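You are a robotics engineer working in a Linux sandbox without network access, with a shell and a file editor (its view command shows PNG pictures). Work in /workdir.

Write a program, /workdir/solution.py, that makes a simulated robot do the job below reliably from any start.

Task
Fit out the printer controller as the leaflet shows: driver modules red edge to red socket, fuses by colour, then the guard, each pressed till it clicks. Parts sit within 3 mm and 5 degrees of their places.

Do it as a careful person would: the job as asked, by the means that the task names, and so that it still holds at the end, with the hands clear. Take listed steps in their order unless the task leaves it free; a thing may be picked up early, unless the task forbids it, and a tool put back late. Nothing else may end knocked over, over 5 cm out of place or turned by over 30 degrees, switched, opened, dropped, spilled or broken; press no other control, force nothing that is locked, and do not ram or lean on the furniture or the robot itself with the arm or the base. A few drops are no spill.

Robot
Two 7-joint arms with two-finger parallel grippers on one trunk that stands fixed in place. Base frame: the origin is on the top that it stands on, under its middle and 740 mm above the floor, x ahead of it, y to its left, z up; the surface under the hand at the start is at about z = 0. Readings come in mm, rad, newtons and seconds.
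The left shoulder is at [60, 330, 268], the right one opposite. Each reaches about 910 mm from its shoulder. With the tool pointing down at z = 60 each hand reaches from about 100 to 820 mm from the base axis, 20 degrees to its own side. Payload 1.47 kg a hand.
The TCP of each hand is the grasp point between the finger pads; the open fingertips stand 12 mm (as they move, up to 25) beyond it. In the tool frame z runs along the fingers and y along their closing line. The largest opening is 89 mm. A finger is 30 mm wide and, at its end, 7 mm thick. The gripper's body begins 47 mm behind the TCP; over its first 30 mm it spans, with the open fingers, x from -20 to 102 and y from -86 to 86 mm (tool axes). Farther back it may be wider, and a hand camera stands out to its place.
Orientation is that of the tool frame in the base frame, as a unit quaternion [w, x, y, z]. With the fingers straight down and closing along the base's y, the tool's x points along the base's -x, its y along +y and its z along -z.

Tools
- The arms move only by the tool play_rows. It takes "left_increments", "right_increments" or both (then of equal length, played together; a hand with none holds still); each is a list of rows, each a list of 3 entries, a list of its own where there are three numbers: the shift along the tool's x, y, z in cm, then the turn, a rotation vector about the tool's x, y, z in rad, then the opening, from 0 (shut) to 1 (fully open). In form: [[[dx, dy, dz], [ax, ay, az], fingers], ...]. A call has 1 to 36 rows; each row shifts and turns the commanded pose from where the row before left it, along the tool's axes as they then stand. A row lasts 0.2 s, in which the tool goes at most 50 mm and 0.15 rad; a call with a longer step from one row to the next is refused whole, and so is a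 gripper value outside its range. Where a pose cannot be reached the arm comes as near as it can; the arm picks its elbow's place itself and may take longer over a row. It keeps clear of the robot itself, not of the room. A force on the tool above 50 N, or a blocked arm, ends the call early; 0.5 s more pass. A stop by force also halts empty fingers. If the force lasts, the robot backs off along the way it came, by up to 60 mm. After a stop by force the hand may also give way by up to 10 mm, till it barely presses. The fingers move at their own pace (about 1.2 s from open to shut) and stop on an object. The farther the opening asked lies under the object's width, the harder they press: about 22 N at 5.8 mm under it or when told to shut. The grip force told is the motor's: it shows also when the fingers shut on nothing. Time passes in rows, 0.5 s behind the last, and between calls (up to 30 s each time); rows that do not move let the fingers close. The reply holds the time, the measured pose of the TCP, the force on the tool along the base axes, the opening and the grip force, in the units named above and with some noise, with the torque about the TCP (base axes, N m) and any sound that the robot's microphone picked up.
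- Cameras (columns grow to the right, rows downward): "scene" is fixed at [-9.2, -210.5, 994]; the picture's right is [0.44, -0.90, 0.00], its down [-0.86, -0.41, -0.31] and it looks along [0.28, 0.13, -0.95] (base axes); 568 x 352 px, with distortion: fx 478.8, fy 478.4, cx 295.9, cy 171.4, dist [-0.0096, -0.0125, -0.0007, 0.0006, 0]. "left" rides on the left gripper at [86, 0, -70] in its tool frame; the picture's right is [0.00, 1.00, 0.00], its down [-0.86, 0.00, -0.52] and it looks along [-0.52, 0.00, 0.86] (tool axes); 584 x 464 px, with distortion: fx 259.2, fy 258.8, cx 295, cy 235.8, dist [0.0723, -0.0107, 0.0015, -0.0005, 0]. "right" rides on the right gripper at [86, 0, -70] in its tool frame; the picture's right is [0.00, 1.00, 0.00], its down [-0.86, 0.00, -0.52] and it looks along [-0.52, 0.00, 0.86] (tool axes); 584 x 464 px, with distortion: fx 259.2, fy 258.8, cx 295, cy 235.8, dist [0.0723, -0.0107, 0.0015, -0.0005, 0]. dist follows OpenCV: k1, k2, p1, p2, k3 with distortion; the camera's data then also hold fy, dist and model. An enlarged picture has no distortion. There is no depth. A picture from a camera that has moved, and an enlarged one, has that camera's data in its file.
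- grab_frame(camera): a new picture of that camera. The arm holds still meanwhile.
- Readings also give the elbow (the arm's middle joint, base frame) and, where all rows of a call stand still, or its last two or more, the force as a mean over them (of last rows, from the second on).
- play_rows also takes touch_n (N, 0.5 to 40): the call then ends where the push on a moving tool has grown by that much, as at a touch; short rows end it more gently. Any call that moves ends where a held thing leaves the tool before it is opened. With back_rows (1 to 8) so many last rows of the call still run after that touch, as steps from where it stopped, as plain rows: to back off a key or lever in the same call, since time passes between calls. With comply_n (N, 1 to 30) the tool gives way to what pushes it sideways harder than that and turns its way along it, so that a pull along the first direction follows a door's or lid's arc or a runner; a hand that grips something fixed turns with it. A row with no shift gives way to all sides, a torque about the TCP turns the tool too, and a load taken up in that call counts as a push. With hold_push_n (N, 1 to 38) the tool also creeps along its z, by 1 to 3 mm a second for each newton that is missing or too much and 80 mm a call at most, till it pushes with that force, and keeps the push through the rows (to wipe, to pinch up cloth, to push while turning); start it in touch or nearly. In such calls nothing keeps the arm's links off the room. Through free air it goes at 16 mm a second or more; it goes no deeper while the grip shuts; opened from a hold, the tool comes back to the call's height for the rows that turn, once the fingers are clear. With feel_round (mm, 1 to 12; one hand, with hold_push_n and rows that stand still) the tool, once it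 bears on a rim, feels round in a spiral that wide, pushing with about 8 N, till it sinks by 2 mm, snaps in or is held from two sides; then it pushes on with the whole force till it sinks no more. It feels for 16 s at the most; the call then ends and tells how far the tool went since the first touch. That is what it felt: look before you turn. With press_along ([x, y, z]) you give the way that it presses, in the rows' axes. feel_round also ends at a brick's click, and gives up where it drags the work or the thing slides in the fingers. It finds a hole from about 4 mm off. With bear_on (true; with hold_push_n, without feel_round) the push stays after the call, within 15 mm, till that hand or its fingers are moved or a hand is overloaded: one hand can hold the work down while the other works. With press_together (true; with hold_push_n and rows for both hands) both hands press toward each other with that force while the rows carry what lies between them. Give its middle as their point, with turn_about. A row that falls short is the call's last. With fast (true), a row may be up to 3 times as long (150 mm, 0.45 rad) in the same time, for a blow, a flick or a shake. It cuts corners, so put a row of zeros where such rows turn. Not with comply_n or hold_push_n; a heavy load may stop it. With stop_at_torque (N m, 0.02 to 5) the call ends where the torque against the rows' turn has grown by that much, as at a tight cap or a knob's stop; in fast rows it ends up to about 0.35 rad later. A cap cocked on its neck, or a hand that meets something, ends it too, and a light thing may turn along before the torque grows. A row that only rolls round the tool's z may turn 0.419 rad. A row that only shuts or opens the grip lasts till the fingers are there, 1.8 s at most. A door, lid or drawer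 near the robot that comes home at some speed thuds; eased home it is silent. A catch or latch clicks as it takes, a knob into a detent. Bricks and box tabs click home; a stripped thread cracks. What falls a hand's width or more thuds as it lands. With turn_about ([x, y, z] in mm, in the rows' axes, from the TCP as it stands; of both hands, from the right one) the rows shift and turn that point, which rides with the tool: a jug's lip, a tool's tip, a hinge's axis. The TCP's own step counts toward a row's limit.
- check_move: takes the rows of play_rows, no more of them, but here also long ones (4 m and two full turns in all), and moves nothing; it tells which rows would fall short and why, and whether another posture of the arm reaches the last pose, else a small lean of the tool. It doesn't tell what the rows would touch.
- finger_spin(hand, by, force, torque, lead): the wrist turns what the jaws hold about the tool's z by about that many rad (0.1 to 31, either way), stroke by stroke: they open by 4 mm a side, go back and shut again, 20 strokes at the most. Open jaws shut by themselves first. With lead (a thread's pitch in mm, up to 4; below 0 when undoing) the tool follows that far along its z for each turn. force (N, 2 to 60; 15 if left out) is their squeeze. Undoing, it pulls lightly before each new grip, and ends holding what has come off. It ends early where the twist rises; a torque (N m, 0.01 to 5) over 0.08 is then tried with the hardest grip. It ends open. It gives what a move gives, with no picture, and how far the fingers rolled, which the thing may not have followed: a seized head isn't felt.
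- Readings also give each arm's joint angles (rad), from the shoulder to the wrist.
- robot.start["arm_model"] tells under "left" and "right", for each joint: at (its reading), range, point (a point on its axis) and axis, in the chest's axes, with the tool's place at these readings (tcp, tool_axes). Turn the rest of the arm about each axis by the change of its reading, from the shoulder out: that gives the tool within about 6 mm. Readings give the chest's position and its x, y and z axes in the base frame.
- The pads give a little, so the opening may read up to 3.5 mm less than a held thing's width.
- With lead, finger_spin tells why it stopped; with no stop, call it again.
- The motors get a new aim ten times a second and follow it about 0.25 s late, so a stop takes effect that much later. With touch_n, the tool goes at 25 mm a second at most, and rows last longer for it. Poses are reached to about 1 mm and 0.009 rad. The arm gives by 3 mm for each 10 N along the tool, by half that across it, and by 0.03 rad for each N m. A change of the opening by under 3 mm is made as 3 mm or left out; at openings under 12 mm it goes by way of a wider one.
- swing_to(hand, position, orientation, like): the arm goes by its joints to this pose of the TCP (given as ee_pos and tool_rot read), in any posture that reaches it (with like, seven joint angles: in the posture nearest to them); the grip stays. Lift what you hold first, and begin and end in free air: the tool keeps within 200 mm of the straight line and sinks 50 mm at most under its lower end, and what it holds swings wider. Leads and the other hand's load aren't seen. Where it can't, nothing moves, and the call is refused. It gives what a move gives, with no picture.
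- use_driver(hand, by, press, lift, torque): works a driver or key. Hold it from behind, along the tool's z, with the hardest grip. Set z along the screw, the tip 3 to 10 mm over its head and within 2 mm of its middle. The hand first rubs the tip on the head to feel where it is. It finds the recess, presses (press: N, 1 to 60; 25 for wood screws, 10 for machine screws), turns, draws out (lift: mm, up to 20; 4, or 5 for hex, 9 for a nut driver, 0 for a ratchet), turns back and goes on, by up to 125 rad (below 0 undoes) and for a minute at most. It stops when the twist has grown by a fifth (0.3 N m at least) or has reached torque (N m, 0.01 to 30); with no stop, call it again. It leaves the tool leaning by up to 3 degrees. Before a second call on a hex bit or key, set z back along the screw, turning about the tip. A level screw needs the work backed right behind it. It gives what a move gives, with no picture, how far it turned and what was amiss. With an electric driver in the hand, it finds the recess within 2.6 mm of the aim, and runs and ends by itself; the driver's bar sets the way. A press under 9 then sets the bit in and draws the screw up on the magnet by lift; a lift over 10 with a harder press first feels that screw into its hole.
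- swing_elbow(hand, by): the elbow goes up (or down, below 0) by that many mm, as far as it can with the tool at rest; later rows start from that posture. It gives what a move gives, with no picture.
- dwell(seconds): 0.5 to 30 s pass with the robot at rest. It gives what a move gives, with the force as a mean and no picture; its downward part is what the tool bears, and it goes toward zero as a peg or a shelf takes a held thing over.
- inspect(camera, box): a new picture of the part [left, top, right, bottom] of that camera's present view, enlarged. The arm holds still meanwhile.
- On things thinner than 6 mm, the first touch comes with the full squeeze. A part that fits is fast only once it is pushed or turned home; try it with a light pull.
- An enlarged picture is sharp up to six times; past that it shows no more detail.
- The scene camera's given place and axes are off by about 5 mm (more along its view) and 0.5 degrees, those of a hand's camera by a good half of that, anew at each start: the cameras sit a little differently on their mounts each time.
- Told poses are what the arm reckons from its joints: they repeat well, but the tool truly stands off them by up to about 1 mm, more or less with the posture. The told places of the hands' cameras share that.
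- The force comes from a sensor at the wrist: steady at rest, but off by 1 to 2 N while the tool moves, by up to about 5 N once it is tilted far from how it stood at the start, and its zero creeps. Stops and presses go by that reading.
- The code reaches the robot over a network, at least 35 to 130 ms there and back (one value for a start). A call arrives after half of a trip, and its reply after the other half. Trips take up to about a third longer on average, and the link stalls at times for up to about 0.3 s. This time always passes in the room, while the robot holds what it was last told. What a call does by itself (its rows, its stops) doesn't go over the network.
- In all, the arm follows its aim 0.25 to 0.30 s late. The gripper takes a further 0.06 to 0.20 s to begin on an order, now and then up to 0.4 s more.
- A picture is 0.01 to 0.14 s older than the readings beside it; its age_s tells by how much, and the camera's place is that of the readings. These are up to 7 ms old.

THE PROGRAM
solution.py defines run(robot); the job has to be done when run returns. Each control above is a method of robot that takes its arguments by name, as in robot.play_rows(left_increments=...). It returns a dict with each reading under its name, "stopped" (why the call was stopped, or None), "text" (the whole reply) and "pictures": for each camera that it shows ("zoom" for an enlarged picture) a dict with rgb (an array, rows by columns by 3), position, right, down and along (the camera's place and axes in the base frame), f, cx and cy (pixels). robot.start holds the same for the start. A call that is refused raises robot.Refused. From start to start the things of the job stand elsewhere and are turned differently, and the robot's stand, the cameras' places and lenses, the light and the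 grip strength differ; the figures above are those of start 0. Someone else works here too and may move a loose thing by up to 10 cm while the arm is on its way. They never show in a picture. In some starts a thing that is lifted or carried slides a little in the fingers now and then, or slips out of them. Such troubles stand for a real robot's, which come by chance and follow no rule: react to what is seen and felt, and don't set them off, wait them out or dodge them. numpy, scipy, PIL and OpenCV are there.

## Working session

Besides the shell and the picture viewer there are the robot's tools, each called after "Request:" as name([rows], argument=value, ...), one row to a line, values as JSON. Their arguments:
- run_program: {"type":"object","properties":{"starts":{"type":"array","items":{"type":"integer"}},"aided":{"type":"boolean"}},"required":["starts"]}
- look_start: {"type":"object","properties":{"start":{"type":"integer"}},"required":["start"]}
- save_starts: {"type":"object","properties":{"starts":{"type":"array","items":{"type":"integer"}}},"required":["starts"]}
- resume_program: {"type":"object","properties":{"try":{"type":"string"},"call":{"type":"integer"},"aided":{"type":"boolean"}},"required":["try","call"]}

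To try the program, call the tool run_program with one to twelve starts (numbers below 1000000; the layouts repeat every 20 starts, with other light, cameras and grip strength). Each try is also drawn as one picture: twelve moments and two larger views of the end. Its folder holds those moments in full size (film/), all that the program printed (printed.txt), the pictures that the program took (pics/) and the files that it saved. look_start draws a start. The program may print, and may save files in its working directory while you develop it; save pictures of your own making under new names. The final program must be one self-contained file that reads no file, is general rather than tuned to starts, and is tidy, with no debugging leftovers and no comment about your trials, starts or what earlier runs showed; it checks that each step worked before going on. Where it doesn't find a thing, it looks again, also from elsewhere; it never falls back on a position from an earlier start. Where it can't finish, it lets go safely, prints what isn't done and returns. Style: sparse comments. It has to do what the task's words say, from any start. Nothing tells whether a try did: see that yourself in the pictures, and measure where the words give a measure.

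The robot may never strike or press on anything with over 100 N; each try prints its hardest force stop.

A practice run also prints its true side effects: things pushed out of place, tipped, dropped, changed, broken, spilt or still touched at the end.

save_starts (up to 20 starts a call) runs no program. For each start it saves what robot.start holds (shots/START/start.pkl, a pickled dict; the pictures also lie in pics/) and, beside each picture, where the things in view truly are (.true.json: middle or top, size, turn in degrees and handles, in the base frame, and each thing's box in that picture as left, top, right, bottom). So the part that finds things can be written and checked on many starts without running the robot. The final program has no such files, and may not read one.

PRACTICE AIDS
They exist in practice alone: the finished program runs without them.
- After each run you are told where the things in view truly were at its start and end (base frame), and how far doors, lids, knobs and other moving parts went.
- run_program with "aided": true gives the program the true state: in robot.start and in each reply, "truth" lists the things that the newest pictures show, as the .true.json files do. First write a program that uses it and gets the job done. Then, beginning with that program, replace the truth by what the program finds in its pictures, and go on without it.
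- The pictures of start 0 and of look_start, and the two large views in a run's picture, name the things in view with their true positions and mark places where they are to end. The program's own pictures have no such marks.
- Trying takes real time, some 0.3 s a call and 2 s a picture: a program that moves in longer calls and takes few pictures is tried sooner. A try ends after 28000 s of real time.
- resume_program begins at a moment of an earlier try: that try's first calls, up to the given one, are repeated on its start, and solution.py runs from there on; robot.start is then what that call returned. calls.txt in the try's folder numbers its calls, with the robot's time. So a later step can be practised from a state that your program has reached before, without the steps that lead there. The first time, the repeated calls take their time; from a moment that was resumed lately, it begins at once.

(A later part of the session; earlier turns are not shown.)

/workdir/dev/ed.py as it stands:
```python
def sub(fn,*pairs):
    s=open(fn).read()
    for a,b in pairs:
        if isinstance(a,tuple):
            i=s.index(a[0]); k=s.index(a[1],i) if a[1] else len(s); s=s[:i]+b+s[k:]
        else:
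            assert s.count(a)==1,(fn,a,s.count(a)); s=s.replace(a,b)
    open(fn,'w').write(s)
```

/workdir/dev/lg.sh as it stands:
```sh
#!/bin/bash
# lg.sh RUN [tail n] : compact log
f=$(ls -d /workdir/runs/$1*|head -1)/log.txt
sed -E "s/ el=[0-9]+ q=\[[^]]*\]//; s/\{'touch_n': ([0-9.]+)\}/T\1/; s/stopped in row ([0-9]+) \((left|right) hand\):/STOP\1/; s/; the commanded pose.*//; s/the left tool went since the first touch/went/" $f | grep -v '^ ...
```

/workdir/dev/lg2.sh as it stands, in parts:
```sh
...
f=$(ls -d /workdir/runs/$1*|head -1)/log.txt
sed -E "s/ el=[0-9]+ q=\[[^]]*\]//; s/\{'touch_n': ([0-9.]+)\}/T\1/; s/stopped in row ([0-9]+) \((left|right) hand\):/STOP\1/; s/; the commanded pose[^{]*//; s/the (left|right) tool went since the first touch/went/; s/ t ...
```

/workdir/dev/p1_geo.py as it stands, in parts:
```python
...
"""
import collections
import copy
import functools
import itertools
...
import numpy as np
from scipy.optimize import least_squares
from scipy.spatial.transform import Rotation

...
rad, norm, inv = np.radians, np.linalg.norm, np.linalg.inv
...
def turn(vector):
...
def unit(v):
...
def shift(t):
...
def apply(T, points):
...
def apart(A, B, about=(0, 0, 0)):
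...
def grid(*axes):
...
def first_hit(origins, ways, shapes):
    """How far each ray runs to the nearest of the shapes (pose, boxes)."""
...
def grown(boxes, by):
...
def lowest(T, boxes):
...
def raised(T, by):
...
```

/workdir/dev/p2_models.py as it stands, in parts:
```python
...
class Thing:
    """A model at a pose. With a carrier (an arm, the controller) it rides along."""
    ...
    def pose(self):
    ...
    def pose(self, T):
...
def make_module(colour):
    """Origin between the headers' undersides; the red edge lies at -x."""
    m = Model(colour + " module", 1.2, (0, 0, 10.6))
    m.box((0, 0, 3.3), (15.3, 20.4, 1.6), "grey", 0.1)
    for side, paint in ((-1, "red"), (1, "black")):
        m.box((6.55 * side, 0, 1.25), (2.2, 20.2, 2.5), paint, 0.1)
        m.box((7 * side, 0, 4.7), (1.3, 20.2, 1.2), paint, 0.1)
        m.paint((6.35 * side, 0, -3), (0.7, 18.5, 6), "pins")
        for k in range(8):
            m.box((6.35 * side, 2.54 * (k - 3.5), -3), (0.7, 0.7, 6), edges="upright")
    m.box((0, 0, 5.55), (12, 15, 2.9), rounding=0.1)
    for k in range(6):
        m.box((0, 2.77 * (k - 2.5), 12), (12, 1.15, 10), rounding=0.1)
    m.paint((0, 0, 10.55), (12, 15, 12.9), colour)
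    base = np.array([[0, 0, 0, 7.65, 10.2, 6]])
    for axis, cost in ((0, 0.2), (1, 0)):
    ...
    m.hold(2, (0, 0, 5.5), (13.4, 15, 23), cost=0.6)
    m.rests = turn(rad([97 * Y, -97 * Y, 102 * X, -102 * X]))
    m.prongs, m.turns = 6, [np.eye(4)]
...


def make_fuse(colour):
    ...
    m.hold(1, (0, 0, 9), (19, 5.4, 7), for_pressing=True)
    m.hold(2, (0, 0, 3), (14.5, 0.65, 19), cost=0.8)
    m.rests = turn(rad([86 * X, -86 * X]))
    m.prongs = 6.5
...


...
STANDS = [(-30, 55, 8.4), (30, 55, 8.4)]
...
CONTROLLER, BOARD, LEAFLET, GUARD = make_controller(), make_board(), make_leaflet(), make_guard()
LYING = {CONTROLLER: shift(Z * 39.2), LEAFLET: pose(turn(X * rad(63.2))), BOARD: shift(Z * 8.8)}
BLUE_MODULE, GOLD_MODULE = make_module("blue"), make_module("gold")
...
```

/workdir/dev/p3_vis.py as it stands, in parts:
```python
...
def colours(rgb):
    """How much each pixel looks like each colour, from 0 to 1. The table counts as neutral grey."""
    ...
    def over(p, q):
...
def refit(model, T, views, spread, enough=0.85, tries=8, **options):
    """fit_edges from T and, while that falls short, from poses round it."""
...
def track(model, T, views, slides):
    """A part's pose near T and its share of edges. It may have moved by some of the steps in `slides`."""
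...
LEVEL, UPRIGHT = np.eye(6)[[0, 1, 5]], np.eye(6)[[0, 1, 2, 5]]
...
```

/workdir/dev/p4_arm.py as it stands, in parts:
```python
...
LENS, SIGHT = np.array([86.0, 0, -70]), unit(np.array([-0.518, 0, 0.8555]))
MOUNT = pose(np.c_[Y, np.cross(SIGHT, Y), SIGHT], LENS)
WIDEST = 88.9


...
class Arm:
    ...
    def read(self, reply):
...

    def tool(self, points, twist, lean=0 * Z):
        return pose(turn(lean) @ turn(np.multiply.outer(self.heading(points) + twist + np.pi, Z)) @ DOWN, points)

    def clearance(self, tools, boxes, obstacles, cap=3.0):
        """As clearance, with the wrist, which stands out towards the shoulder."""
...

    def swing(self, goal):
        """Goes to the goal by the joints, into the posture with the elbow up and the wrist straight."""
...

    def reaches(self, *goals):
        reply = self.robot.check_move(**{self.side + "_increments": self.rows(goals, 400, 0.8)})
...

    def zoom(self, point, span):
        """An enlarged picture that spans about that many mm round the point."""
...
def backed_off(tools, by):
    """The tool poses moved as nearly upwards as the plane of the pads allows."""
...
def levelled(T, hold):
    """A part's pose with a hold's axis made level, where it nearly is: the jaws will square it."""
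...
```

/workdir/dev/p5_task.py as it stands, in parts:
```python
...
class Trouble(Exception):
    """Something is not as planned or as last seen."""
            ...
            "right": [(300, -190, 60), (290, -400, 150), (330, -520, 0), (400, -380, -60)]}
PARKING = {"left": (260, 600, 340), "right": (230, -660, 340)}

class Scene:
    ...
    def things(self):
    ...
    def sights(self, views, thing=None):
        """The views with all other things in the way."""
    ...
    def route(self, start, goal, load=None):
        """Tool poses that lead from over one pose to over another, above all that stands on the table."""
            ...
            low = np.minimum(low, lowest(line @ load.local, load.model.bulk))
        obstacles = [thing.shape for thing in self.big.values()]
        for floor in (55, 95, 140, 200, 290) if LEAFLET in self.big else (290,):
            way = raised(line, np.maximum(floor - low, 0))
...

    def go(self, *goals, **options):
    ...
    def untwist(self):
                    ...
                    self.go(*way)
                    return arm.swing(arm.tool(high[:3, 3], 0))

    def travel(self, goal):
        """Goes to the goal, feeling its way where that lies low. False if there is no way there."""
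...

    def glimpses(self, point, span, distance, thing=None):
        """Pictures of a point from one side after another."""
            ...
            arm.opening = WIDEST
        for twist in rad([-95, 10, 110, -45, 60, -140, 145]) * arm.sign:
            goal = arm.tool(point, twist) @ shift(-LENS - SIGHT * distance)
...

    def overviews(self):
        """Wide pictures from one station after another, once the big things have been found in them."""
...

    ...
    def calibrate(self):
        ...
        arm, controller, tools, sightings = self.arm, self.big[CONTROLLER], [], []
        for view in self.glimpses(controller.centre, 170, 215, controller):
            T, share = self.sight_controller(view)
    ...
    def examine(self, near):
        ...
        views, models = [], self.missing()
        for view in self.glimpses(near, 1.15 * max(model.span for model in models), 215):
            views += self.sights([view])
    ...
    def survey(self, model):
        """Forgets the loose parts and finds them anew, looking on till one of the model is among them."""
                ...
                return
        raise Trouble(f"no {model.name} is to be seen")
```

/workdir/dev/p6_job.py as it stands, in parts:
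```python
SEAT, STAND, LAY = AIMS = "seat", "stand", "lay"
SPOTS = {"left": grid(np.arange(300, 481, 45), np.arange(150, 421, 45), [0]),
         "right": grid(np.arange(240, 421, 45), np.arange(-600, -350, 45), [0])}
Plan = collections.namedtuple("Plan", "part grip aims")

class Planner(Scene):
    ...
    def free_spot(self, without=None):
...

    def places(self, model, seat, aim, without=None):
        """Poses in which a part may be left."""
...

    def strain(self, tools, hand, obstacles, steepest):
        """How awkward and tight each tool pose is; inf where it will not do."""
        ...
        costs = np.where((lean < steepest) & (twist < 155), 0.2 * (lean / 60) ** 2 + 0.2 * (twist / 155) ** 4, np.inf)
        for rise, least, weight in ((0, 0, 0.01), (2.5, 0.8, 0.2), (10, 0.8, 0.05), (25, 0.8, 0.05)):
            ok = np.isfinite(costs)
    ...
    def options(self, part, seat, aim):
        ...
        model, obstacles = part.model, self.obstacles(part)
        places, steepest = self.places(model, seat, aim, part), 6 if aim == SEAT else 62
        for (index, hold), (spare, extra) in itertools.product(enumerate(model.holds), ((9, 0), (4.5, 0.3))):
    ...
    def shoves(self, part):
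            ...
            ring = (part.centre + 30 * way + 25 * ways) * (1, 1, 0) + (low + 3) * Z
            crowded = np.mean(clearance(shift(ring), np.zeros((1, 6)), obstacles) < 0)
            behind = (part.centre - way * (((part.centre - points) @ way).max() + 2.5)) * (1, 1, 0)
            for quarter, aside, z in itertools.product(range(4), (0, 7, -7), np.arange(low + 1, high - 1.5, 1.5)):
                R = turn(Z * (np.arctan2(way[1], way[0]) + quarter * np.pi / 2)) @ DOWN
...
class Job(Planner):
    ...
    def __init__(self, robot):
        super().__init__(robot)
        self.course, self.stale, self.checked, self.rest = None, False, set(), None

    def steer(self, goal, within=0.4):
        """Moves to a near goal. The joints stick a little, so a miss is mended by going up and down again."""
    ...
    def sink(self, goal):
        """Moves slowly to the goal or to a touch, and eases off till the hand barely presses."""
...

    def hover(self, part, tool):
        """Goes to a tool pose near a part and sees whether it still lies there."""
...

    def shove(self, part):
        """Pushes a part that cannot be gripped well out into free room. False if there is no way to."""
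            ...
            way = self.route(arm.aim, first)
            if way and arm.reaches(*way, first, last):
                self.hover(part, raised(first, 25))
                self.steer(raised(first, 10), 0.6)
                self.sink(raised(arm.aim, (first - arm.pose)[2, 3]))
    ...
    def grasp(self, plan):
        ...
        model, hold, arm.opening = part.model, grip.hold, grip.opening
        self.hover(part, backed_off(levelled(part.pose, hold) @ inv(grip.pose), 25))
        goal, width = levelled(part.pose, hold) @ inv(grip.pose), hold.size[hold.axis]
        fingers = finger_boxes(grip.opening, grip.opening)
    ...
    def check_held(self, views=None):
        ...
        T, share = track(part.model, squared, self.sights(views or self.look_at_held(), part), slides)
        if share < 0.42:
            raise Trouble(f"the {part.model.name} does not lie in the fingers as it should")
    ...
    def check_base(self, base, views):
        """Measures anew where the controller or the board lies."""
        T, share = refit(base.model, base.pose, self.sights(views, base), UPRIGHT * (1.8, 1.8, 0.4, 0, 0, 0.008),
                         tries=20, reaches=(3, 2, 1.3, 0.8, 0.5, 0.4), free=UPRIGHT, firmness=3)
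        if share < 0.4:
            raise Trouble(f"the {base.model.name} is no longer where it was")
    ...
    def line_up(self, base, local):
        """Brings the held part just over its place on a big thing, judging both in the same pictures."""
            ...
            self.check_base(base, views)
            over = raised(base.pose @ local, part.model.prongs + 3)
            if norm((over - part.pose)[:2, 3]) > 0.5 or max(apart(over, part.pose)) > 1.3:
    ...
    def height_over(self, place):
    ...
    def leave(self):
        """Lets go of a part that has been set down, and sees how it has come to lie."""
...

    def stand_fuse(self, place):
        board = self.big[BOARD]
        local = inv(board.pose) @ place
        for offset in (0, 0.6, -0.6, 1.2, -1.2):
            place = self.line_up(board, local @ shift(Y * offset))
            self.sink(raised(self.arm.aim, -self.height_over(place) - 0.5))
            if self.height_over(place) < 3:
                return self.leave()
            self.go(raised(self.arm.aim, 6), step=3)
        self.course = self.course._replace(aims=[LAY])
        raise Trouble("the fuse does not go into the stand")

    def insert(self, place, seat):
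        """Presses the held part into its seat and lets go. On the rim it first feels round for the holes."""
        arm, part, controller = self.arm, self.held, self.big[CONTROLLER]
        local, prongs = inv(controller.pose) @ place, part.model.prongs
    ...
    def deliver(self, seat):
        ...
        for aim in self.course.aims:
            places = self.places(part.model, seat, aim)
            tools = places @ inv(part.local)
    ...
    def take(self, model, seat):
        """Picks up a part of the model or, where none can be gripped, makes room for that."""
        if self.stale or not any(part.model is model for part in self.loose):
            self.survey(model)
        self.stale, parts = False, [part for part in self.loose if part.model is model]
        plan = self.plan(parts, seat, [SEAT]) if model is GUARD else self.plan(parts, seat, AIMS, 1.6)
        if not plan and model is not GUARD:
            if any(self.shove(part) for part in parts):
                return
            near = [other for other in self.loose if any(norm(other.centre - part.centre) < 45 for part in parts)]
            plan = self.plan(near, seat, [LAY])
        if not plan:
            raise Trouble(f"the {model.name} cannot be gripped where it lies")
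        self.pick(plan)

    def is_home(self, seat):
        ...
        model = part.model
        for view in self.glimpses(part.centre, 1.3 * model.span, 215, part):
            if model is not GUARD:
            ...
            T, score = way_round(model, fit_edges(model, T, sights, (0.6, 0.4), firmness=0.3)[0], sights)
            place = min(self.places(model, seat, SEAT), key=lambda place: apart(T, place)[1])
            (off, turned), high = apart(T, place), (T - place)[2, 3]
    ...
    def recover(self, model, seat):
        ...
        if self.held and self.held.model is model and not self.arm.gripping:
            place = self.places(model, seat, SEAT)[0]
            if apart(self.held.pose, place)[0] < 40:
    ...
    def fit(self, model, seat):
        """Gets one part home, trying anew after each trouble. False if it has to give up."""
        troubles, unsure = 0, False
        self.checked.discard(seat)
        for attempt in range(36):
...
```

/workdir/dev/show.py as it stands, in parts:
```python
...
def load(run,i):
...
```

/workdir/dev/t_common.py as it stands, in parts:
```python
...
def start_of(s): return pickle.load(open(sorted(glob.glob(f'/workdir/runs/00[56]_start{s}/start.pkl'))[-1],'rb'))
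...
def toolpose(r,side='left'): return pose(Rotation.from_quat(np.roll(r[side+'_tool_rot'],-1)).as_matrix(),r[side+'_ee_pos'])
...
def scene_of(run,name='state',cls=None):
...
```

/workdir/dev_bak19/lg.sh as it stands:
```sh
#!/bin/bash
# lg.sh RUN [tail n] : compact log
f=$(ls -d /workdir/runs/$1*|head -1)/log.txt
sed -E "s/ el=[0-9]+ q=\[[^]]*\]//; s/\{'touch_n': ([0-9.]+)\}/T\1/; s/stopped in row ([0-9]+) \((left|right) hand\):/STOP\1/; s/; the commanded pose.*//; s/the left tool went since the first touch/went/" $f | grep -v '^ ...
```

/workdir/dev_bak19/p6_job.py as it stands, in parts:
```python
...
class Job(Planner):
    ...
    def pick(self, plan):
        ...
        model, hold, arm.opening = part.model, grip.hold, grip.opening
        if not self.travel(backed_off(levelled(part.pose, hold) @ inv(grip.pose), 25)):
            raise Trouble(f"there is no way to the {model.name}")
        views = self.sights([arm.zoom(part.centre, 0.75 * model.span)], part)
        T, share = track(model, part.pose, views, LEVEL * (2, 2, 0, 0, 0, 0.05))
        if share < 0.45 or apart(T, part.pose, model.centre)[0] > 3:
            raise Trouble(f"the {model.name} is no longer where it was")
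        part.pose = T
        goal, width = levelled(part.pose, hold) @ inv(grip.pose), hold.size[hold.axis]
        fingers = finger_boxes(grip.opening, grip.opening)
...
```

```bash
cd /workdir/dev; awk '/TROUBLE in pick: the fingers did not close/{s=1} s' ../runs/021_start27/log.txt | grep -E "^\[[0-9]+\] l |plan" | sed -E 's/ \{[^}]*\}//; s/ w=.* el=/ el=/; s/ stopped.*//' | head -34 | cut -c1-120; grep -h -B2 "like" ../runs/0[12]*/log.txt | sed -E "s/\{'hand.*\}//; s/ w=.* el=/ el=/" | cut -c1-140 | head -30
```

```text
[613] l 4  t=1164.5 p=[318.3, 72.5, 39.9] el=558 q=[0.5, 0.0, 0.3, 2.6, -0.0, 0.5, -1.1]  
[614] l 7  t=1166.5 p=[318.2, 73.3, 59.6] el=562 q=[0.5, -0.0, 0.3, 2.6, 0.0, 0.5, -1.1]  
[615] l 5  t=1168.1 p=[317.7, 73.2, 89.7] el=565 q=[0.5, -0.1, 0.3, 2.6, 0.1, 0.6, -1.2]  
[617] l 19  t=1172.6 p=[270.2, -0.0, 329.8] el=563 q=[0.7, -0.3, 0.2, 2.1, 0.1, 1.4, -2.2]  
[621] l 11  t=1188.0 p=[305.5, 49.9, 123.3] el=565 q=[0.6, -0.2, 0.3, 2.5, 0.1, 0.8, -1.6]  
[624] l 19  t=1192.6 p=[345.7, 51.2, 122.5] el=564 q=[0.4, -0.1, 0.4, 2.5, 0.0, 0.8, 0.1]  
> plan z#130
< plan 3s blue fuse at [324.  66.  11.] tilt 85 -> stand axis 0 w 19.2 open 28.2 lean 60 twist 28 hold at [-15.    0.   
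[628] l 11  t=1200.7 p=[311.0, 69.6, 80.3] el=283 q=[-0.1, -1.4, 2.1, 2.8, 2.4, 0.2, -0.5]  
[629] l 7 t=1202.7 p=[311.2, 70.0, 59.6] el=265 q=[-0.1, -1.5, 2.2, 2.7, 2.5, 0.2, -0.4]  
[631] l 6 t=1204.6 p=[311.4, 69.6, 44.7] el=254 q=[-0.1, -1.5, 2.2, 2.7, 2.5, 0.2, -0.4]  
[632] l 6  t=1206.4 p=[311.3, 69.2, 44.3] el=254 q=[-0.1, -1.5, 2.2, 2.7, 2.5, 0.2, -0.4]  
[633] l 6  t=1208.2 p=[311.6, 69.3, 43.6] el=253 q=[-0.1, -1.5, 2.2, 2.7, 2.5, 0.2, -0.4]  
[634] l 15 t=1211.4 p=[312.4, 69.9, 34.7] el=245 q=[-0.1, -1.5, 2.2, 2.7, 2.6, 0.2, -0.4]
[635] l 4  t=1213.4 p=[312.4, 69.9, 34.7] el=245 q=[-0.1, -1.5, 2.2, 2.7, 2.6, 0.2, -0.4]  
[636] l 7  t=1215.4 p=[312.3, 69.3, 59.7] el=265 q=[-0.1, -1.5, 2.2, 2.7, 2.5, 0.2, -0.4]  
[637] l 5  t=1217.2 p=[312.5, 69.4, 80.0] el=282 q=[-0.1, -1.4, 2.1, 2.8, 2.4, 0.2, -0.4]  
[641] l 20  t=1222.4 p=[319.4, 41.8, 123.7] el=417 q=[0.1, 0.9, 1.0, 1.5, 2.7, -1.4, -2.2]  
[642] l 14 t=1225.8 p=[318.6, 41.5, 66.4] el=392 q=[0.2, 1.0, 1.0, 1.5, 2.6, -1.3, -2.2]  
[644] l 7 t=1228.5 p=[319.4, 42.5, 47.8] el=386 q=[0.2, 1.1, 0.9, 1.5, 2.6, -1.3, -2.3]  
[645] l 6  t=1230.3 p=[319.0, 42.4, 47.0] el=385 q=[0.2, 1.1, 0.9, 1.5, 2.6, -1.3, -2.3]  
[646] l 6  t=1232.1 p=[319.0, 42.3, 47.3] el=385 q=[0.2, 1.1, 0.9, 1.5, 2.6, -1.3, -2.3]  
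[647] l 6  t=1233.9 p=[319.5, 42.3, 46.6] el=385 q=[0.2, 1.1, 0.9, 1.5, 2.6, -1.3, -2.3]  
[649] l 12 t=1236.5 p=[319.6, 42.4, 44.2] el=383 q=[0.2, 1.1, 0.9, 1.5, 2.6, -1.3, -2.3]
[650] l 5  t=1238.0 p=[319.7, 42.2, 49.7] el=386 q=[0.2, 1.1, 0.9, 1.5, 2.6, -1.3, -2.2]  
[652] l 3 t=1239.9 p=[318.0, 42.3, 46.8] el=385 q=[0.2, 1.1, 0.9, 1.6, 2.6, -1.3, -2.2]  
[653] l 6  t=1241.6 p=[317.9, 42.3, 46.9] el=385 q=[0.2, 1.1, 0.9, 1.6, 2.6, -1.3, -2.2]  
[654] l 6  t=1243.4 p=[318.4, 42.3, 46.6] el=385 q=[0.2, 1.1, 0.9, 1.6, 2.6, -1.3, -2.2]  
[656] l 3 t=1245.4 p=[318.4, 42.2, 46.6] el=384 q=[0.2, 1.1, 0.9, 1.6, 2.6, -1.3, -2.2]  
[657] l 6  t=1247.3 p=[318.3, 42.4, 46.3] el=384 q=[0.2, 1.1, 0.9, 1.6, 2.6, -1.3, -2.2]  
[658] l 6  t=1249.1 p=[318.7, 41.9, 46.1] el=383 q=[0.2, 1.1, 0.9, 1.5, 2.6, -1.3, -2.2]  
[660] l 12 t=1251.7 p=[318.8, 42.1, 44.2] el=382 q=[0.2, 1.1, 0.9, 1.5, 2.6, -1.3, -2.2]
[661] l 5  t=1253.2 p=[319.0, 41.8, 49.6] el=385 q=[0.2, 1.1, 0.9, 1.5, 2.6, -1.3, -2.2]  
[663] l 3 t=1255.2 p=[318.8, 42.2, 46.0] el=383 q=[0.2, 1.1, 0.9, 1.5, 2.6, -1.3, -2.2]  
[214] l 19  t=403.1 p=[283.5, -31.2, 141.9] el=417 q=[2.7, -1.1, -1.4, 2.2, -1.1, 1.4, -0.8]  
[217] l 9  t=405.6 p=[282.9, -31.3, 399.7] el=488 q=[2.8, -0.8, -1.1, 1.7, -0.7, 1.9, -1.0]  
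[218] l 0  t=409.4 p=[340.2, 280.1, 399.7] el=538 q=[0.2, -0.6, 0.0, 2.1, 0.0, 1.7, 0.0]  
--
> survey z#53
[189] l 9  t=362.0 p=[370.7, 37.5, 399.5] el=552 q=[-1.2, 0.4, 2.2, 1.7, -0.3, 1.6, -0.2]  
[190] l 0  t=365.2 p=[340.3, 280.2, 400.0] el=538 q=[0.2, -0.6, 0.0, 2.1, 0.0, 1.7, -0.0]  
--
> plan z#84
[328] l 9  t=604.6 p=[366.1, 44.1, 399.6] el=551 q=[-0.5, -0.4, 1.0, 1.7, 0.3, 1.6, -0.1]  
[329] l 0  t=606.5 p=[340.1, 280.4, 399.9] el=538 q=[0.2, -0.6, 0.0, 2.1, 0.0, 1.7, -0.0]  
--
[163] l 19  t=311.1 p=[346.2, -37.1, 122.7] el=491 q=[2.7, -0.7, -1.7, 2.2, -0.8, 1.1, -1.0]  
[166] l 9  t=313.8 p=[344.7, -37.6, 400.3] el=531 q=[2.7, -0.5, -1.3, 1.5, -0.5, 1.7, -1.2]  
[167] l 0  t=317.4 p=[340.4, 280.1, 399.5] el=538 q=[0.2, -0.6, 0.0, 2.1, 0.0, 1.7, -0.0]  
--
[311] l 11 {'touch_n': 5} t=589.4 p=[378.7, -0.3, 123.0] el=516 q=[2.1, 0.5, -1.4, 2.2, 0.7, 1.0, 1.4]  
[314] l 9  t=592.1 p=[377.8, 0.2, 399.9] el=542 q=[2.3, 0.4, -1.8, 1.6, 0.4, 1.7, 1.6]  
[315] l 0  t=595.4 p=[339.6, 279.8, 399.6] el=538 q=[0.2, -0.6, 0.0, 2.1, 0.0, 1.7, -0.0]  
--
> deliver z#62
[253] l 10  t=483.4 p=[393.7, 288.3, 401.0] el=475 q=[1.6, -0.9, -0.8, 1.9, -0.6, 1.9, -1.5]  
[254] l 0  t=485.9 p=[340.6, 279.8, 399.9] el=539 q=[0.2, -0.6, 0.0, 2.1, 0.0, 1.7, -0.0]  
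--
[156] l 27  t=332.0 p=[346.0, 350.3, 129.4] el=489 q=[2.1, 0.8, -2.2, 2.8, 0.8, 1.1, -2.2]  
[159] l 9  t=334.6 p=[345.2, 349.5, 399.6] el=502 q=[2.1, 0.8, -2.6, 2.1, 0.4, 1.8, -2.1]  
[160] l 0  t=338.8 p=[340.1, 280.1, 400.0] el=538 q=[0.2, -0.6, 0.0, 2.1, 0.0, 1.7, -0.0]  
--
> is_home z#77
[335] l 10  t=666.6 p=[259.4, -88.8, 400.1] el=559 q=[-0.8, -0.1, 1.8, 1.5, 0.2, 1.7, 0.8]  
```

```bash
cd /workdir/dev; python3 -c "
from t_common import *
s=start_of(27); print(s['arm_model']['left']); print([ (k,s[k]) for k in s if 'chest' in k])
s2=start_of(22); print(s2['arm_model']['left']['tcp'] if 'tcp' in s2['arm_model']['left'] else '', [ (k,s2[k]) for k in s2 if 'chest' in k])
"; cat x8.py; tail -3 ../runs/021_start27/calls.txt
```

```text
{'at': [0.83584, -0.25726, -0.16424, 2.07153, -0.04328, 1.32401, -2.45498], 'range': [[-3.05433, 3.05433], [-2.02458, 2.05949], [-3.05433, 3.05433], [-0.05236, 3.15905], [-3.05433, 3.05433], [-1.65806, 3.10669], [-3.05433, 3.05433]], 'point': [[60.0, 330.0, 0.0], [60.0, 330.0, 0.0], [10.0, 385.3, 283.4], [50.0, 353.9, 296.6], [323.4, 133.8, 288.1], [323.4, 133.8, 288.1], [382.2, 85.6, 191.1]], 'axis': [[0.0, 0.0, -1.0], [0.7418, 0.6706, 0.0], [0.1707, -0.1888, -0.9671], [0.6258, 0.7789, -0.0416], [-0.7496, 0.6153, 0.244], [0.6345, 0.7729, 0.0004], [-0.0004, -0.0001, 1.0]], 'slides': [False, False, False, False, False, False, False], 'tcp': [382.3, 85.6, 41.3], 'tool_axes': [[-1.0, 0.0007, -0.0004], [0.0007, 1.0, 0.0001], [0.0004, 0.0001, -1.0]]}
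[('chest position', [-0.0, 0.0, 267.9]), ('chest axes', [[1.0, -0.0004, 0.0], [0.0004, 1.0, 0.0], [0.0, 0.0, 1.0]])]
[399.8, 233.2, 68.7] [('chest position', [-0.2, 0.2, 267.9]), ('chest axes', [[1.0, -0.0004, 0.0], [0.0004, 1.0, 0.0], [0.0, 0.0, 1.0]])]
def run(robot):
    r=Spy(robot); j=Job(r); a=j.left
    P=pose(a.tool(np.array([300,-50,330.]),0)[:3,:3],(300,-50,330.))
    j.use(j.left); j.travel(P); P=raised(P,-130); a.move(P)
    e=lambda: (a.pose-P)[:3,3].round(1).tolist()
    o=[]
    for k in range(5): a.play(a.still(3)); o.append(e())
    print('still',o)
    o=[]
    for k in range(6): a.move(raised(P,5),P,step=2.5); o.append(e())
    print('updown',o)
    o=[]
    for k in range(1,9): a.move(raised(shift(X*.25*k)@P,5),shift(X*.25*k)@P,step=2.5); o.append(e())
    print('x.25 updown',o)
    a.move(P); o=[]
    for k in range(1,11): a.move(shift(Y*.25*k)@P); o.append(e())
    print('y.25 plain',o)
    a.move(raised(P,10)); o=[]
    for k in range(1,11): a.move(raised(P,10-k),step=1.1); o.append(e())
    print('down 1',o)
    a.move(raised(P,10)); o=[]
    for k in range(1,11): a.play(a.rows([raised(P,10-k)],1.1,.1)); a.aim=raised(P,10-k); o.append(e())
    print('down 1 nostill',o)
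    for amp in (2,):
        o=[]
        for k in range(8):
            Q=shift(X*.25*k)@P
            a.move(*[shift(amp*(1-n/8)*np.array([np.cos(n*2.2),np.sin(n*2.2),np.cos(n*3.1)]))@Q for n in range(9)]); o.append(e())
        print('dither x.25',o)
    o=[]
    for k in range(8):
        a.move(shift(-X*3)@P,shift(X*.25*k)@P,step=1); o.append(e())
    print('from -x',o)
705 1313.1 s play_rows
706 1313.2 s check_move
707 1314.4 s play_rows
```

```bash
cd /workdir/dev; cat > t_fling.py <<'E'
import re,glob,numpy as np,os
for d in sorted(glob.glob('/workdir/runs/0[12]*')):
    if not os.path.exists(d+'/log.txt'): continue
    L=open(d+'/log.txt').read().split('\n'); name=None; known=[]
    for i,l in enumerate(L):
        if l.startswith('< plan') and 'at [' in l: name=' '.join(l.split()[3:5])
        if 'held thing left' in l and l.startswith('[') and name:
            p=np.array(re.search(r" p=\[(.*?)\]",l)[1].split(','),float)
            before=[np.array(m[1].split(),float) for x in L[:i] if (m:=re.search(r'find '+name+r' \d \[(.*?)\] (0\.[6-9])',x))]
            after=[]
            for x in L[i:]:
                if x.startswith('< plan'): break
                if (m:=re.search(r'find '+name+r' \d \[(.*?)\] (0\.[6-9]).*tilt (\d+)',x)): after.append((np.array(m[1].split(),float),m[3]))
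            new=[a for a in after if all(np.linalg.norm(a[0]-b)>8 for b in before)]
            print(d[14:],name,p.round(),[(a[0].round().tolist(),int(np.linalg.norm((a[0]-p)[:2])),a[1]) for a in new[-1:]])
E
python3 t_fling.py; W=150 ./lg.sh 021_start25 | sed -n '748,766p' | cut -c1-170; grep -A12 "zoom#130" ../runs/021_start25/log.txt | grep "^\[.*q=" | sed -E 's/ \{[^}]*\}//; s/ w=.* el=/ el=/' | tail -3
```

```text
014_start24 blue module [390. 298. 120.] []
016_start0 red fuse [283. -22. 139.] [([105.0, 97.0, 6.0], 213, '180')]
016_start0 gold module [352. 309. 121.] [([410.0, 404.0, 10.0], 110, '97')]
016_start0 blue fuse [346.  41.  66.] []
016_start0 blue fuse [345.  44.  68.] []
016_start22 red fuse [359.  29.  40.] [([360.0, 38.0, 5.0], 8, '87')]
016_start23 blue fuse [389. 284. 120.] [([381.0, 356.0, 7.0], 72, '88')]
019_start0 blue module [354. 222.  82.] [([448.0, 260.0, 11.0], 101, '97')]
019_start22 blue module [384. 370.  83.] [([365.0, 268.0, 10.0], 103, '97')]
019_start22 red fuse [376. 323.  86.] [([348.0, 193.0, 4.0], 132, '87')]
019_start22 red fuse [356. 203.  70.] [([358.0, 193.0, 4.0], 10, '87')]
019_start22 red fuse [272.   5. 316.] []
019_start24 gold module [260. -55. 102.] [([276.0, -15.0, 19.0], 43, '1')]
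019_start24 orange guard [ 251. -460.   88.] []
019_start27 blue module [387. 261.  86.] [([377.0, 184.0, 10.0], 77, '97')]
021_start22 gold module [404. 396.  86.] [([419.0, 433.0, 11.0], 40, '98')]
021_start25 blue module [382. 318.  79.] [([356.0, 369.0, 9.0], 57, '102')]
021_start25 blue fuse [321. 110. 234.] [([137.0, -115.0, 6.0], 290, '180')]
021_start27 red fuse [406. 285. 120.] [([403.0, 375.0, 3.0], 90, '87')]
[716] check: ['row 1, 2, 3, 4, 5, 6, 7, 8, 9, 10 (row 1: the arm would meet the other arm; short by 38.0 mm and 0.0 rad; no clear posture reaches the 
[717] check: ['row 1, 2 (row 1: the arm would meet the other arm; short by 38.0 mm and 0.0 rad; another posture of the arm reaches the last pose)']
[718] check: ['row 1, 2, 3, 4, 5, 6, 7, 8, 9, 10 (row 1: the arm would meet the other arm; short by 38.0 mm and 0.0 rad; no clear posture reaches the 
[719] check: ['row 1, 2, 3, 4, 5, 6, 7, 8, 9, 10 (row 1: the arm would meet the other arm; short by 38.0 mm and 0.0 rad; no clear posture reaches the 
[720] check: ['row 1, 2, 3, 4, 5, 6, 7, 8, 9, 10 (row 1: the arm would meet the other arm; short by 38.0 mm and 0.0 rad; no clear posture reaches the 
[721] check: ['row 1, 2 (row 1: the arm would meet the other arm; short by 38.0 mm and 0.0 rad; another posture of the arm reaches the last pose)']
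< shove 52s 
< take 54s 
< use 0s 
[722] check: ['row 1 (row 1: the arm would meet the other arm; short by 38.0 mm and 0.0 rad; another posture of the arm reaches the last pose)']
[723] check: ['row 1 (row 1: the arm would meet the other arm; short by 38.0 mm and 0.0 rad; another posture of the arm reaches the last pose)']
[724] check: ['row 1 (row 1: the arm would meet the other arm; short by 38.0 mm and 0.0 rad; another posture of the arm reaches the last pose)']
[725] check: ['row 1 (row 1: the arm would meet the other arm; short by 38.0 mm and 0.0 rad; another posture of the arm reaches the last pose)']
[727] l 22  t=1516.1 p=[240.3, 179.4, 330.8] w=88.8/0 F=[-0.2, -1.0, -0.6]  
   locate controller 0.43 3 [575. -81.  39.] zoom#132
   locate leaflet 0.86 26 [ 356. -149.    0.] zoom#132
   locate board 0.96 92 [245.  80.   9.] zoom#132
!!! TROUBLE in survey: the controller is not to be seen z#132
[730] l 4  t=1529.5 p=[240.4, 179.3, 330.8] w=88.8/0 F=[-0.2, -0.9, -0.5]  
[712] l 3  t=1502.8 p=[111.6, -135.3, 35.6] el=527 q=[1.1, 0.3, 0.4, 2.2, -0.2, 0.6, 1.4]  
[713] l 19 t=1507.3 p=[102.8, -166.3, 35.8] el=515 q=[1.1, 0.4, 0.4, 2.1, -0.3, 0.6, 1.4]  
[714] l 9  t=1509.8 p=[102.9, -165.8, 60.6] el=524 q=[1.1, 0.4, 0.4, 2.1, -0.2, 0.7, 1.4]  
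```

```bash
cd /workdir/dev; W=260 ./lg.sh 021_start24 | grep -A75 -m1 "TROUBLE.*not in its seat" | grep -v -E "check:|w=88|locate|find blue fuse|find red"| sed -E 's/ t=[0-9.]+//; s/the force on the tool changed.*//; s/ +/ /g' | cut -c1-140 | head -40;  W=260 ./lg.sh 021_start24 | grep -B22 -m1 "TROUBLE.*all sides" | grep -E "locate|p=" | cut -c1-80
```

```text
!!! TROUBLE in is_home: the blue module is not in its seat z#72
< recover 1s 
< use 0s 
 find blue module 2 [386. 31. 5.] 0.28 165 tilt 18 zoom#76
 find blue module 2 [ 181. -213. 66.] 0.85 195 tilt 1 zoom#80
 find gold module 2 [225. 86. 16.] 0.91 149 tilt 97 zoom#82
< survey 101s 
< plan 3s blue module at [ 182. -216. 58.] tilt 1 -> seat axis 1 w 15.0 open 24.0 lean 6 twist 82 hold at [ 0. 0. 22.2] phi 5
[461] l 11 p=[184.1, -214.7, 106.5] w=23.9/0 F=[-0.8, -0.5, 0.9] 
 track blue module 0.96 d=[ 0.13 0.14 -0.09] 0.4deg zoom#83
[463] l 6 T4 p=[184.0, -214.6, 91.3] w=23.9/0 F=[-0.5, -0.7, 0.8] 
[464] l 6 p=[183.7, -215.2, 92.1] w=23.9/0 F=[-0.9, -0.9, 1.3] 
[465] l 14 T3.5 p=[183.8, -215.1, 79.5] w=23.9/0 F=[-0.9, -0.7, 1.3] 
[466] l 4 p=[183.8, -215.1, 79.6] w=14.8/23 F=[-0.7, -0.5, 1.6] 
[467] l 7 p=[183.8, -215.0, 104.7] w=14.8/23 F=[-1.0, -0.8, 0.9] {'heard': 'pop'}
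[468] l 5 p=[183.4, -215.3, 124.7] w=14.8/23 F=[-0.7, -0.5, 0.6] 
 track blue module 0.91 d=[-0.04 0.02 0.04] 0.4deg zoom#84
< check_held 1s G [ 0.2 0.2 21.6] turned 0.2
< pick 23s 
< take 127s 
[472] l 11 p=[183.6, -214.8, 107.4] w=14.8/23 F=[-0.6, -0.6, 1.1] 
 track blue module 0.89 d=[-0.04 -0.02 0.05] 0.6deg zoom#85
< check_held 0s G [ 0.2 0.2 21.6] turned 0.2
 refit controller 0.86 d=[-1.25 0.53 -0.79] 1.0deg zoom#85
[474] l 7 T4 p=[181.9, -214.2, 87.4] w=14.8/23 F=[-0.8, -0.7, 0.8] 
 track blue module 0.86 d=[-0.04 0.01 0.03] 0.5deg zoom#86
< check_held 0s G [ 0.2 0.2 21.6] turned 0.2
 refit controller 0.85 d=[-0.15 0.16 0.2 ] 0.2deg zoom#86
< line_up 8s miss [ 0.19 -0.18 -7.83] 0.3deg
 height 7.83
[476] l 11 T3.5 p=[182.6, -214.5, 87.3] w=14.8/23 F=[-0.7, -0.6, 0.8] STOP3 
 height 7.73
[477] l 4 p=[182.5, -214.3, 86.2] w=14.8/23 F=[1.7, 0.2, 3.4] 
[478] l 4 p=[182.6, -214.5, 85.7] w=14.8/24 F=[1.1, 0.5, 4.5] 
[479] l 3 p=[182.6, -214.6, 85.7] w=14.8/23 F=[1.2, 0.4, 4.4] 
[480] l 3 p=[182.5, -214.8, 85.3] w=14.8/23 F=[0.8, 1.7, 6.8] 
[481] l 3 p=[182.5, -214.6, 85.3] w=14.8/23 F=[1.1, -1.4, 4.2] 
[482] l 3 p=[182.6, -214.7, 85.3] w=14.8/23 F=[0.1, 0.8, 6.8] 
 height 5.73
[483] l 4 p=[182.6, -214.7, 85.3] w=14.8/23 F=[0.1, -0.1, 5.0] 
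[2] r 27  t=6.1 p=[230.6, -660.3, 341.7] w=88.8/0 F=[0.1, -0.1, 0.1]  
[4] l 11  t=9.1 p=[270.0, 0.2, 330.1] w=88.8/0 F=[-0.1, 0.0, 0.1]  
   locate controller 0.70 120 [ 262. -155.   39.] zoom#1
   locate leaflet 0.78 53 [ 398. -261.    0.] zoom#1
   locate board 0.64 100 [286.  36.   9.] zoom#1
[8] l 11  t=25.3 p=[238.1, -162.5, 153.5] w=88.8/0 F=[0.1, -0.1, 0.0]  
[11] l 19  t=30.2 p=[276.4, -176.1, 152.9] w=88.8/0 F=[-0.3, -0.1, 0.1]  
[14] l 19  t=35.1 p=[281.5, -137.2, 153.3] w=88.8/0 F=[-0.1, -0.3, -0.4]  
[17] l 27  t=41.6 p=[252.3, -177.8, 153.4] w=88.8/0 F=[-0.1, -0.2, -0.3]  
[20] l 19  t=46.6 p=[287.0, -157.8, 153.0] w=88.8/0 F=[-0.8, -0.2, 0.3]  
[23] l 35  t=54.7 p=[239.1, -142.3, 153.8] w=88.8/0 F=[-0.2, -0.4, 0.2]  
[26] l 36  t=63.2 p=[264.0, -131.2, 152.9] w=88.8/0 F=[-0.6, -0.2, -0.1]  
[27] l 7  t=65.2 p=[267.4, -129.3, 152.9] w=88.8/0 F=[-0.4, 0.4, -0.2]  
```

```bash
cd /workdir/dev; rm -rf ../dev_bak21; cp -r . ../dev_bak21; python3 - <<'E'
from ed import sub
sub('p1_geo.py',("from scipy.optimize import least_squares\n","from scipy.ndimage import maximum_filter1d\nfrom scipy.optimize import least_squares\n"))
sub('p2_models.py',
 ("m.rests = turn(rad([97 * Y, -97 * Y, 102 * X, -102 * X]))","m.rests = rad([97 * Y, -97 * Y, 102 * X, -102 * X])"),
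 ("m.rests = turn(rad([86 * X, -86 * X]))","m.rests = rad([86 * X, -86 * X])"),
 ("(14.5, 0.65, 19), cost=0.8)","(14.5, 0.65, 19), cost=1.8)"),
 ("BOARD: shift(Z * 8.8)}","BOARD: shift(Z * 8.6)}"))
sub('p4_arm.py',
 (("    def swing(self, goal):","    def reaches"),
'''    def tool_at(self, joints):
        model, T = self.robot.start["arm_model"][self.side], shift(self.robot.start["chest position"])
        for axis, point, change in zip(model["axis"], model["point"], joints - model["at"]):
            T = T @ shift(point) @ pose(turn(np.multiply(axis, change))) @ inv(shift(point))
        return T @ pose(np.transpose(model["tool_axes"]), model["tcp"])

    def swing_home(self):
        """Goes by the joints, in short swings, into the posture with the elbow up and the wrist straight."""
        for joints in np.linspace(self.joints, HOME, 6)[1:]:
            T = self.tool_at(joints)
            if T[2, 3] > 300:
                with contextlib.suppress(self.robot.Refused):
                    self.read(self.robot.swing_to(
                        hand=self.side, position=T[:3, 3].tolist(), like=joints.tolist(),
                        orientation=np.roll(Rotation.from_matrix(T[:3, :3]).as_quat(), 1).tolist()))
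        self.aim = self.pose

'''),
 ("WIDEST = 88.9\n","WIDEST, HOME = 88.9, (0, -0.6, 0, 2.1, 0, 1.7, 0)\n"),
 ("    def tool(self, points, twist","""    def flips(self, tools):
        \"\"\"Whether the tool leans so far away from the shoulder that the wrist would flip over.\"\"\"
        out = (tools[:, :3, 3] - self.shoulder) * (1, 1, 0)
        along, across = np.sum(tools[:, :3, 2] * unit(out), 1), np.cross(tools[:, :3, 2], unit(out))[:, 2]
        return along - np.abs(across) > (norm(out, axis=1) - 300) / 400 + 0.1

    def tool(self, points, twist"""))
sub('p1_geo.py',("import collections\n","import collections\nimport contextlib\n"))
sub('p5_task.py',
 (("        obstacles = [thing.shape for thing in self.big.values()]\n        for floor","    def go("),
'''        floors = np.array([55, 95, 140, 200, 290] if LEAFLET in self.big else [290])
        ways = raised(line, np.maximum(floors[:, None] - low, 0))
        tools, obstacles = ways.reshape(-1, 4, 4), [thing.shape for thing in self.big.values()]
        gaps = arm.clearance(tools, hand, obstacles, 15)
        if load:
            gaps = np.minimum(gaps, clearance(tools @ load.local, load.model.bulk, obstacles, 15))
        levels = ((gaps < 14).reshape(len(floors), -1).T * np.arange(1, len(floors) + 1)).max(1)
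        if levels.max() < len(floors):
            return list(ways[maximum_filter1d(levels, 7), np.arange(len(line))][::3])
        return None

'''),
 ("return arm.swing(arm.tool(high[:3, 3], 0))","return arm.swing_home()"),
 (("        for twist in rad([-95, 10","    def overviews"),
'''        inward, count = unit((SPOTS[arm.side].mean(0) - point) * (1, 1, 0)), 0
        for aside, twist in itertools.product((0, 70), rad([-95, 10, 110, -45, 60, -140, 145]) * arm.sign):
            goal = arm.tool(point + aside * inward, twist) @ shift(-LENS - SIGHT * distance)
            way = unit(apply(goal, LENS) - point)
            if count < 7 and first_hit((point + 10 * way)[None], way[None], shapes)[0] > distance and self.travel(goal):
                count += 1
                yield arm.zoom(point, span)

'''),
 ("def glimpses(self, point, span, distance, thing=None):","def glimpses(self, point, span, thing=None, distance=215):"),
 ("170, 215, controller)","170, controller)"),("for model in models), 215):","for model in models)):"),
 ('PARKING = {','''SPOTS = {"left": grid(np.arange(300, 481, 45), np.arange(150, 421, 45), [0]),
         "right": grid(np.arange(240, 421, 45), np.arange(-600, -350, 45), [0])}
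PARKING = {'''),
 ("""                return
        raise Trouble(f"no {model.name} is to be seen")""","                return"))
sub('p6_job.py',
 (('SPOTS = {"left"','Plan = '),''),
 (("    def places(self","    def strain"),
'''    def seats(self, model, seat):
        return self.big[CONTROLLER].pose @ shift(seat) @ np.array(model.turns)

    def places(self, part, seat, aim):
        """Poses in which a part may be left. One that stands on its head is also left to topple over."""
        model = part.model
        if aim == SEAT:
            return self.seats(model, seat)
        if aim == STAND and "fuse" in model.name:
            poses = np.array([self.big[BOARD].pose @ shift(stand) @ T for stand in STANDS for T in model.turns])
            others = [t.shape for t in self.things() if t is not part]
            return poses[clearance(raised(poses, 7), grown(model.solid, 2), others) > -1.6]
        middle, poses = self.free_spot(part), []
        rests = np.vstack([model.rests, unit(model.rests) * rad(130)]) if part.pose[2, 2] < -0.8 else model.rests
        for R in [EYE] if aim == STAND else turn(rests):
            for heading in rad([-125, -90, -55, 55, 90, 125] if aim == STAND else [-100, -80, 80, 100]):
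                T = pose(turn(Z * (self.arm.heading(middle) + heading - np.arctan2(R[1, 2], R[0, 2]))) @ R, middle)
                poses.append(raised(T, -lowest(T, model.solid)))
        return np.array(poses)

'''),
 ("        for rise, least, weight in","        costs += 0.8 * self.arm.flips(tools)\n        for rise, least, weight in"),
 ("self.places(model, seat, aim, part), 6","self.places(part, seat, aim), 6"),
 ("places = self.places(part.model, seat, aim)","places = self.places(part, seat, aim)"),
 ("min(self.places(model, seat, SEAT), key","min(self.seats(model, seat), key"),
 ("place = self.places(model, seat, SEAT)[0]","place = self.seats(model, seat)[0]"),
 ("            crowded = np.mean(clearance(shift(ring), np.zeros((1, 6)), obstacles) < 0)\n",
  "            crowded = np.mean(clearance(shift(ring), np.zeros((1, 6)), obstacles) < 0)\n            crowded += 0.3 * (1 - way @ unit(SPOTS[self.arm.side].mean(0) - part.centre))\n"),
 (("    def hover(self","    def shove(self"),""),
 ("""            if way and arm.reaches(*way, first, last):
                self.hover(part, raised(first, 25))
""","""            if way and arm.reaches(*way, first, last) and self.travel(raised(first, 25)):
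"""),
 ("""        self.hover(part, backed_off(levelled(part.pose, hold) @ inv(grip.pose), 25))
""","""        if not self.travel(backed_off(levelled(part.pose, hold) @ inv(grip.pose), 25)):
            raise Trouble(f"there is no way to the {model.name}")
        views = self.sights([arm.zoom(part.centre, 0.75 * model.span)], part)
        T, share = track(model, part.pose, views, LEVEL * (2, 2, 0, 0, 0, 0.05))
        if share < 0.45 or apart(T, part.pose, model.centre)[0] > 3:
            raise Trouble(f"the {model.name} is no longer where it was")
        part.pose = T
"""),
 ("if share < 0.42:","if share < 0.34:"),
 (("        T, share = refit(base.model","        if share < 0.4:"),
'''        free = UPRIGHT if base.model is CONTROLLER else LEVEL
        T, share = refit(base.model, base.pose, self.sights(views, base), free * (1.8, 1.8, 0.4, 0, 0, 0.008),
                         tries=20, reaches=(3, 2, 1.3, 0.8, 0.5, 0.4), free=free, firmness=3)
'''),
 ("over = raised(base.pose @ local, part.model.prongs + 3)","over = raised(base.pose @ local, part.model.prongs + (7 if part.model is GUARD else 3))"),
 (("    def stand_fuse","        self.course = self.course._replace(aims=[LAY])"),
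'''    def stand_fuse(self, place):
        """Sets the fuse into a stand, probing across the slot. The first touch tells how far off it was seen."""
        arm, part, board = self.arm, self.held, self.big[BOARD]
        place, rim = self.line_up(board, inv(board.pose) @ place), part.model.prongs
        for k, offset in enumerate((0, 0, 0.7, -0.7, 1.4, -1.4, 2.1, -2.1)):
            if k:
                self.go(raised(arm.aim, 3), step=3)
                self.steer(raised(place, rim + 3) @ shift(Y * offset) @ inv(part.local), 0.3)
            self.sink(raised(arm.aim, -self.height_over(place) - 0.5))
            if self.height_over(place) < 3:
                return self.leave()
            if not k:
                sight = part.centre - apply(arm.pose, LENS)
                part.pose = shift(sight / sight[2] * np.clip(rim + 0.3 - self.height_over(place), -1.5, 1.5)) @ part.pose
'''),
 (("        if self.stale or not any(part.model is model","        if not plan and model is not GUARD"),
'''        if self.stale or not any(part.model is model for part in self.loose):
            self.survey(model)
        self.stale, parts = False, [part for part in self.loose if part.model is model]
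        seats = self.seats(model, seat)
        there = [part for part in parts if any(np.less(apart(part.pose, T), (5, 10)).all() for T in seats)]
        if there or not parts:
            # In its seat a part is easily overlooked among the controller's own colours.
            self.loose = [part for part in self.loose if part not in there]
            self.fitted[seat] = Thing(model, there[0].pose if there else seats[0], self.big[CONTROLLER])
            return
        plan = self.plan(parts, seat, [SEAT] if model is GUARD else AIMS, 1.6 + 0.3 * self.shoved)
'''),
 ("""        if not plan and model is not GUARD:
            if any(self.shove(part) for part in parts):
""","""        if not plan and model is not GUARD:
            self.shoved += 1
            if any(self.shove(part) for part in parts):
"""),
 ("            plan = self.plan(near, seat, [LAY])","            plan = self.plan(near, seat, [LAY])"),
 ("self.course, self.stale, self.checked, self.rest = None, False, set(), None","self.course, self.stale, self.checked, self.rest, self.shoved = None, False, set(), None, 0"),
 ("        troubles, unsure = 0, False\n","        troubles, unsure, self.shoved = 0, False, 0\n"),
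 ("self.glimpses(part.centre, 1.3 * model.span, 215, part)","self.glimpses(part.centre, 1.3 * model.span, part)"),
)
E
cat > t_fk.py <<'E'
from t_common import *
j=scene_of('021_start27',cls=Job); j.left.robot.start=start_of(27)
for k in (10,50,142,144):
    r=load('021_start27',k)[0]; print(apart(j.left.tool_at(np.array(r['left_joint angles'])),toolpose(r)),j.left.flips(toolpose(r)[None]))
for q in ([-1.3, 0.4, 2.1, 1.7, 2.8, -1.7, -2.7],[2.8, -0.8, -1.1, 1.7, -0.7, 1.9, -1.0],[2.1, 0.8, -2.6, 2.1, 0.4, 1.8, -2.1],[2.3, 0.4, -1.8, 1.6, 0.4, 1.7, 1.6]):
    print([j.left.tool_at(x)[:3,3].round().astype(int).tolist() for x in np.linspace(q,HOME,6)])
for d in sorted(glob.glob('/workdir/runs/021_*')):
    run=os.path.basename(d); o=[]
    for f in sorted(glob.glob(d+'/*_zoom.pkl')):
        r=pickle.load(open(f,'rb')); T=toolpose(r)
        if r['camera']=='left' and T[2,2]>-.9: 
            q=r['left_joint angles']; o.append(f"{'F' if j.left.flips(T[None])[0] else ''}{q[4]:.1f}/{q[5]:.1f}")
    print(run,' '.join(dict.fromkeys(o)))
j=scene_of('021_start25','plan102',cls=Job); j.loose=j.found
t0=time.time(); w=j.route(j.left.tool(np.array([385,355,80.]),-1.5,X*1.0),j.left.tool(np.array([295,107,60.]),-1.5,-X*.4)); print(time.time()-t0,[int(T[2,3]) for T in w])
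E
python3 t_fk.py; python3 t_shove.py 021_start25:plan102 021_start25:plan141
```

```text
(np.float64(0.5163379670133335), np.float64(0.11855464513926954)) [False]
(np.float64(1.0890730780827274), np.float64(0.12967262200718319)) [False]
(np.float64(0.520531331962409), np.float64(0.09672335552679388)) [False]
(np.float64(0.24267299782696516), np.float64(0.203326676475892)) [False]
[[317, 243, 404], [537, 248, 368], [660, 190, 462], [631, 102, 493], [513, 151, 433], [335, 330, 390]]
[[271, -24, 373], [326, 78, 414], [340, 167, 437], [336, 232, 440], [333, 281, 424], [335, 330, 390]]
[[337, 344, 386], [354, 375, 271], [347, 368, 211], [352, 346, 227], [355, 338, 301], [335, 330, 390]]
[[361, -1, 384], [407, 82, 320], [415, 157, 308], [402, 224, 331], [374, 283, 365], [335, 330, 390]]
021_start0 -0.9/1.3 -0.8/1.3 -0.3/1.2 0.9/1.5 -0.8/1.1 0.0/1.2 0.0/1.3 1.1/0.5 -0.2/0.8
021_start22 0.9/1.5 0.8/1.5 -0.4/1.2 1.0/1.3 -0.5/1.3 0.4/1.4 0.5/1.3 0.6/1.3 0.6/1.4 -1.7/0.9 -1.6/1.0 -0.3/1.2 -0.8/1.5 1.1/1.4 1.1/1.3 0.3/1.3 0.4/1.3 0.3/1.2 1.1/1.2 0.5/1.4
021_start23 F-2.3/0.8 F-2.3/0.7 -0.1/1.2 1.1/1.4 0.9/1.1 -0.6/1.3 1.0/1.1 -0.2/0.7 -0.1/0.7 -0.1/1.3 -0.2/1.3 -0.2/1.2
021_start24 F2.6/0.8 F2.5/0.7 0.4/1.2 0.3/0.8 0.0/0.8 0.1/1.1 -1.1/0.4 -1.0/0.4 -0.8/0.7 -1.0/1.2 -0.8/1.0 0.9/1.5 -0.3/1.2 1.1/1.3 1.0/1.4 -1.1/1.3 -1.0/1.3
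021_start25 0.2/1.4 0.1/1.4 F-1.8/1.0 -0.3/0.9 -0.2/1.0 0.1/1.1 1.1/1.5
021_start27 -1.5/0.4 -1.4/0.4 -1.4/1.2 F2.3/0.2 -0.9/1.6 0.7/1.0 -0.9/1.0 F-1.8/1.0 -0.7/1.4 F2.5/0.2 F2.4/0.2
0.02089095115661621 [113, 92, 85, 87, 87, 83, 81, 88, 96]
021_start25 blue fuse    [ 137. -116.    7.] tilt 180 low 0.5 | lay 0.65 || 569 shoves best 0.21 from [ 127. -133.   29.] way [0.5  0.87 0.  ] 4.4s
021_start25 blue fuse    [ 101. -179.    7.] tilt 179 low 0.9 | lay 0.63 || 905 shoves best 0.05 from [  91. -195.   27.] way [0.5  0.87 0.  ] 4.7s
```

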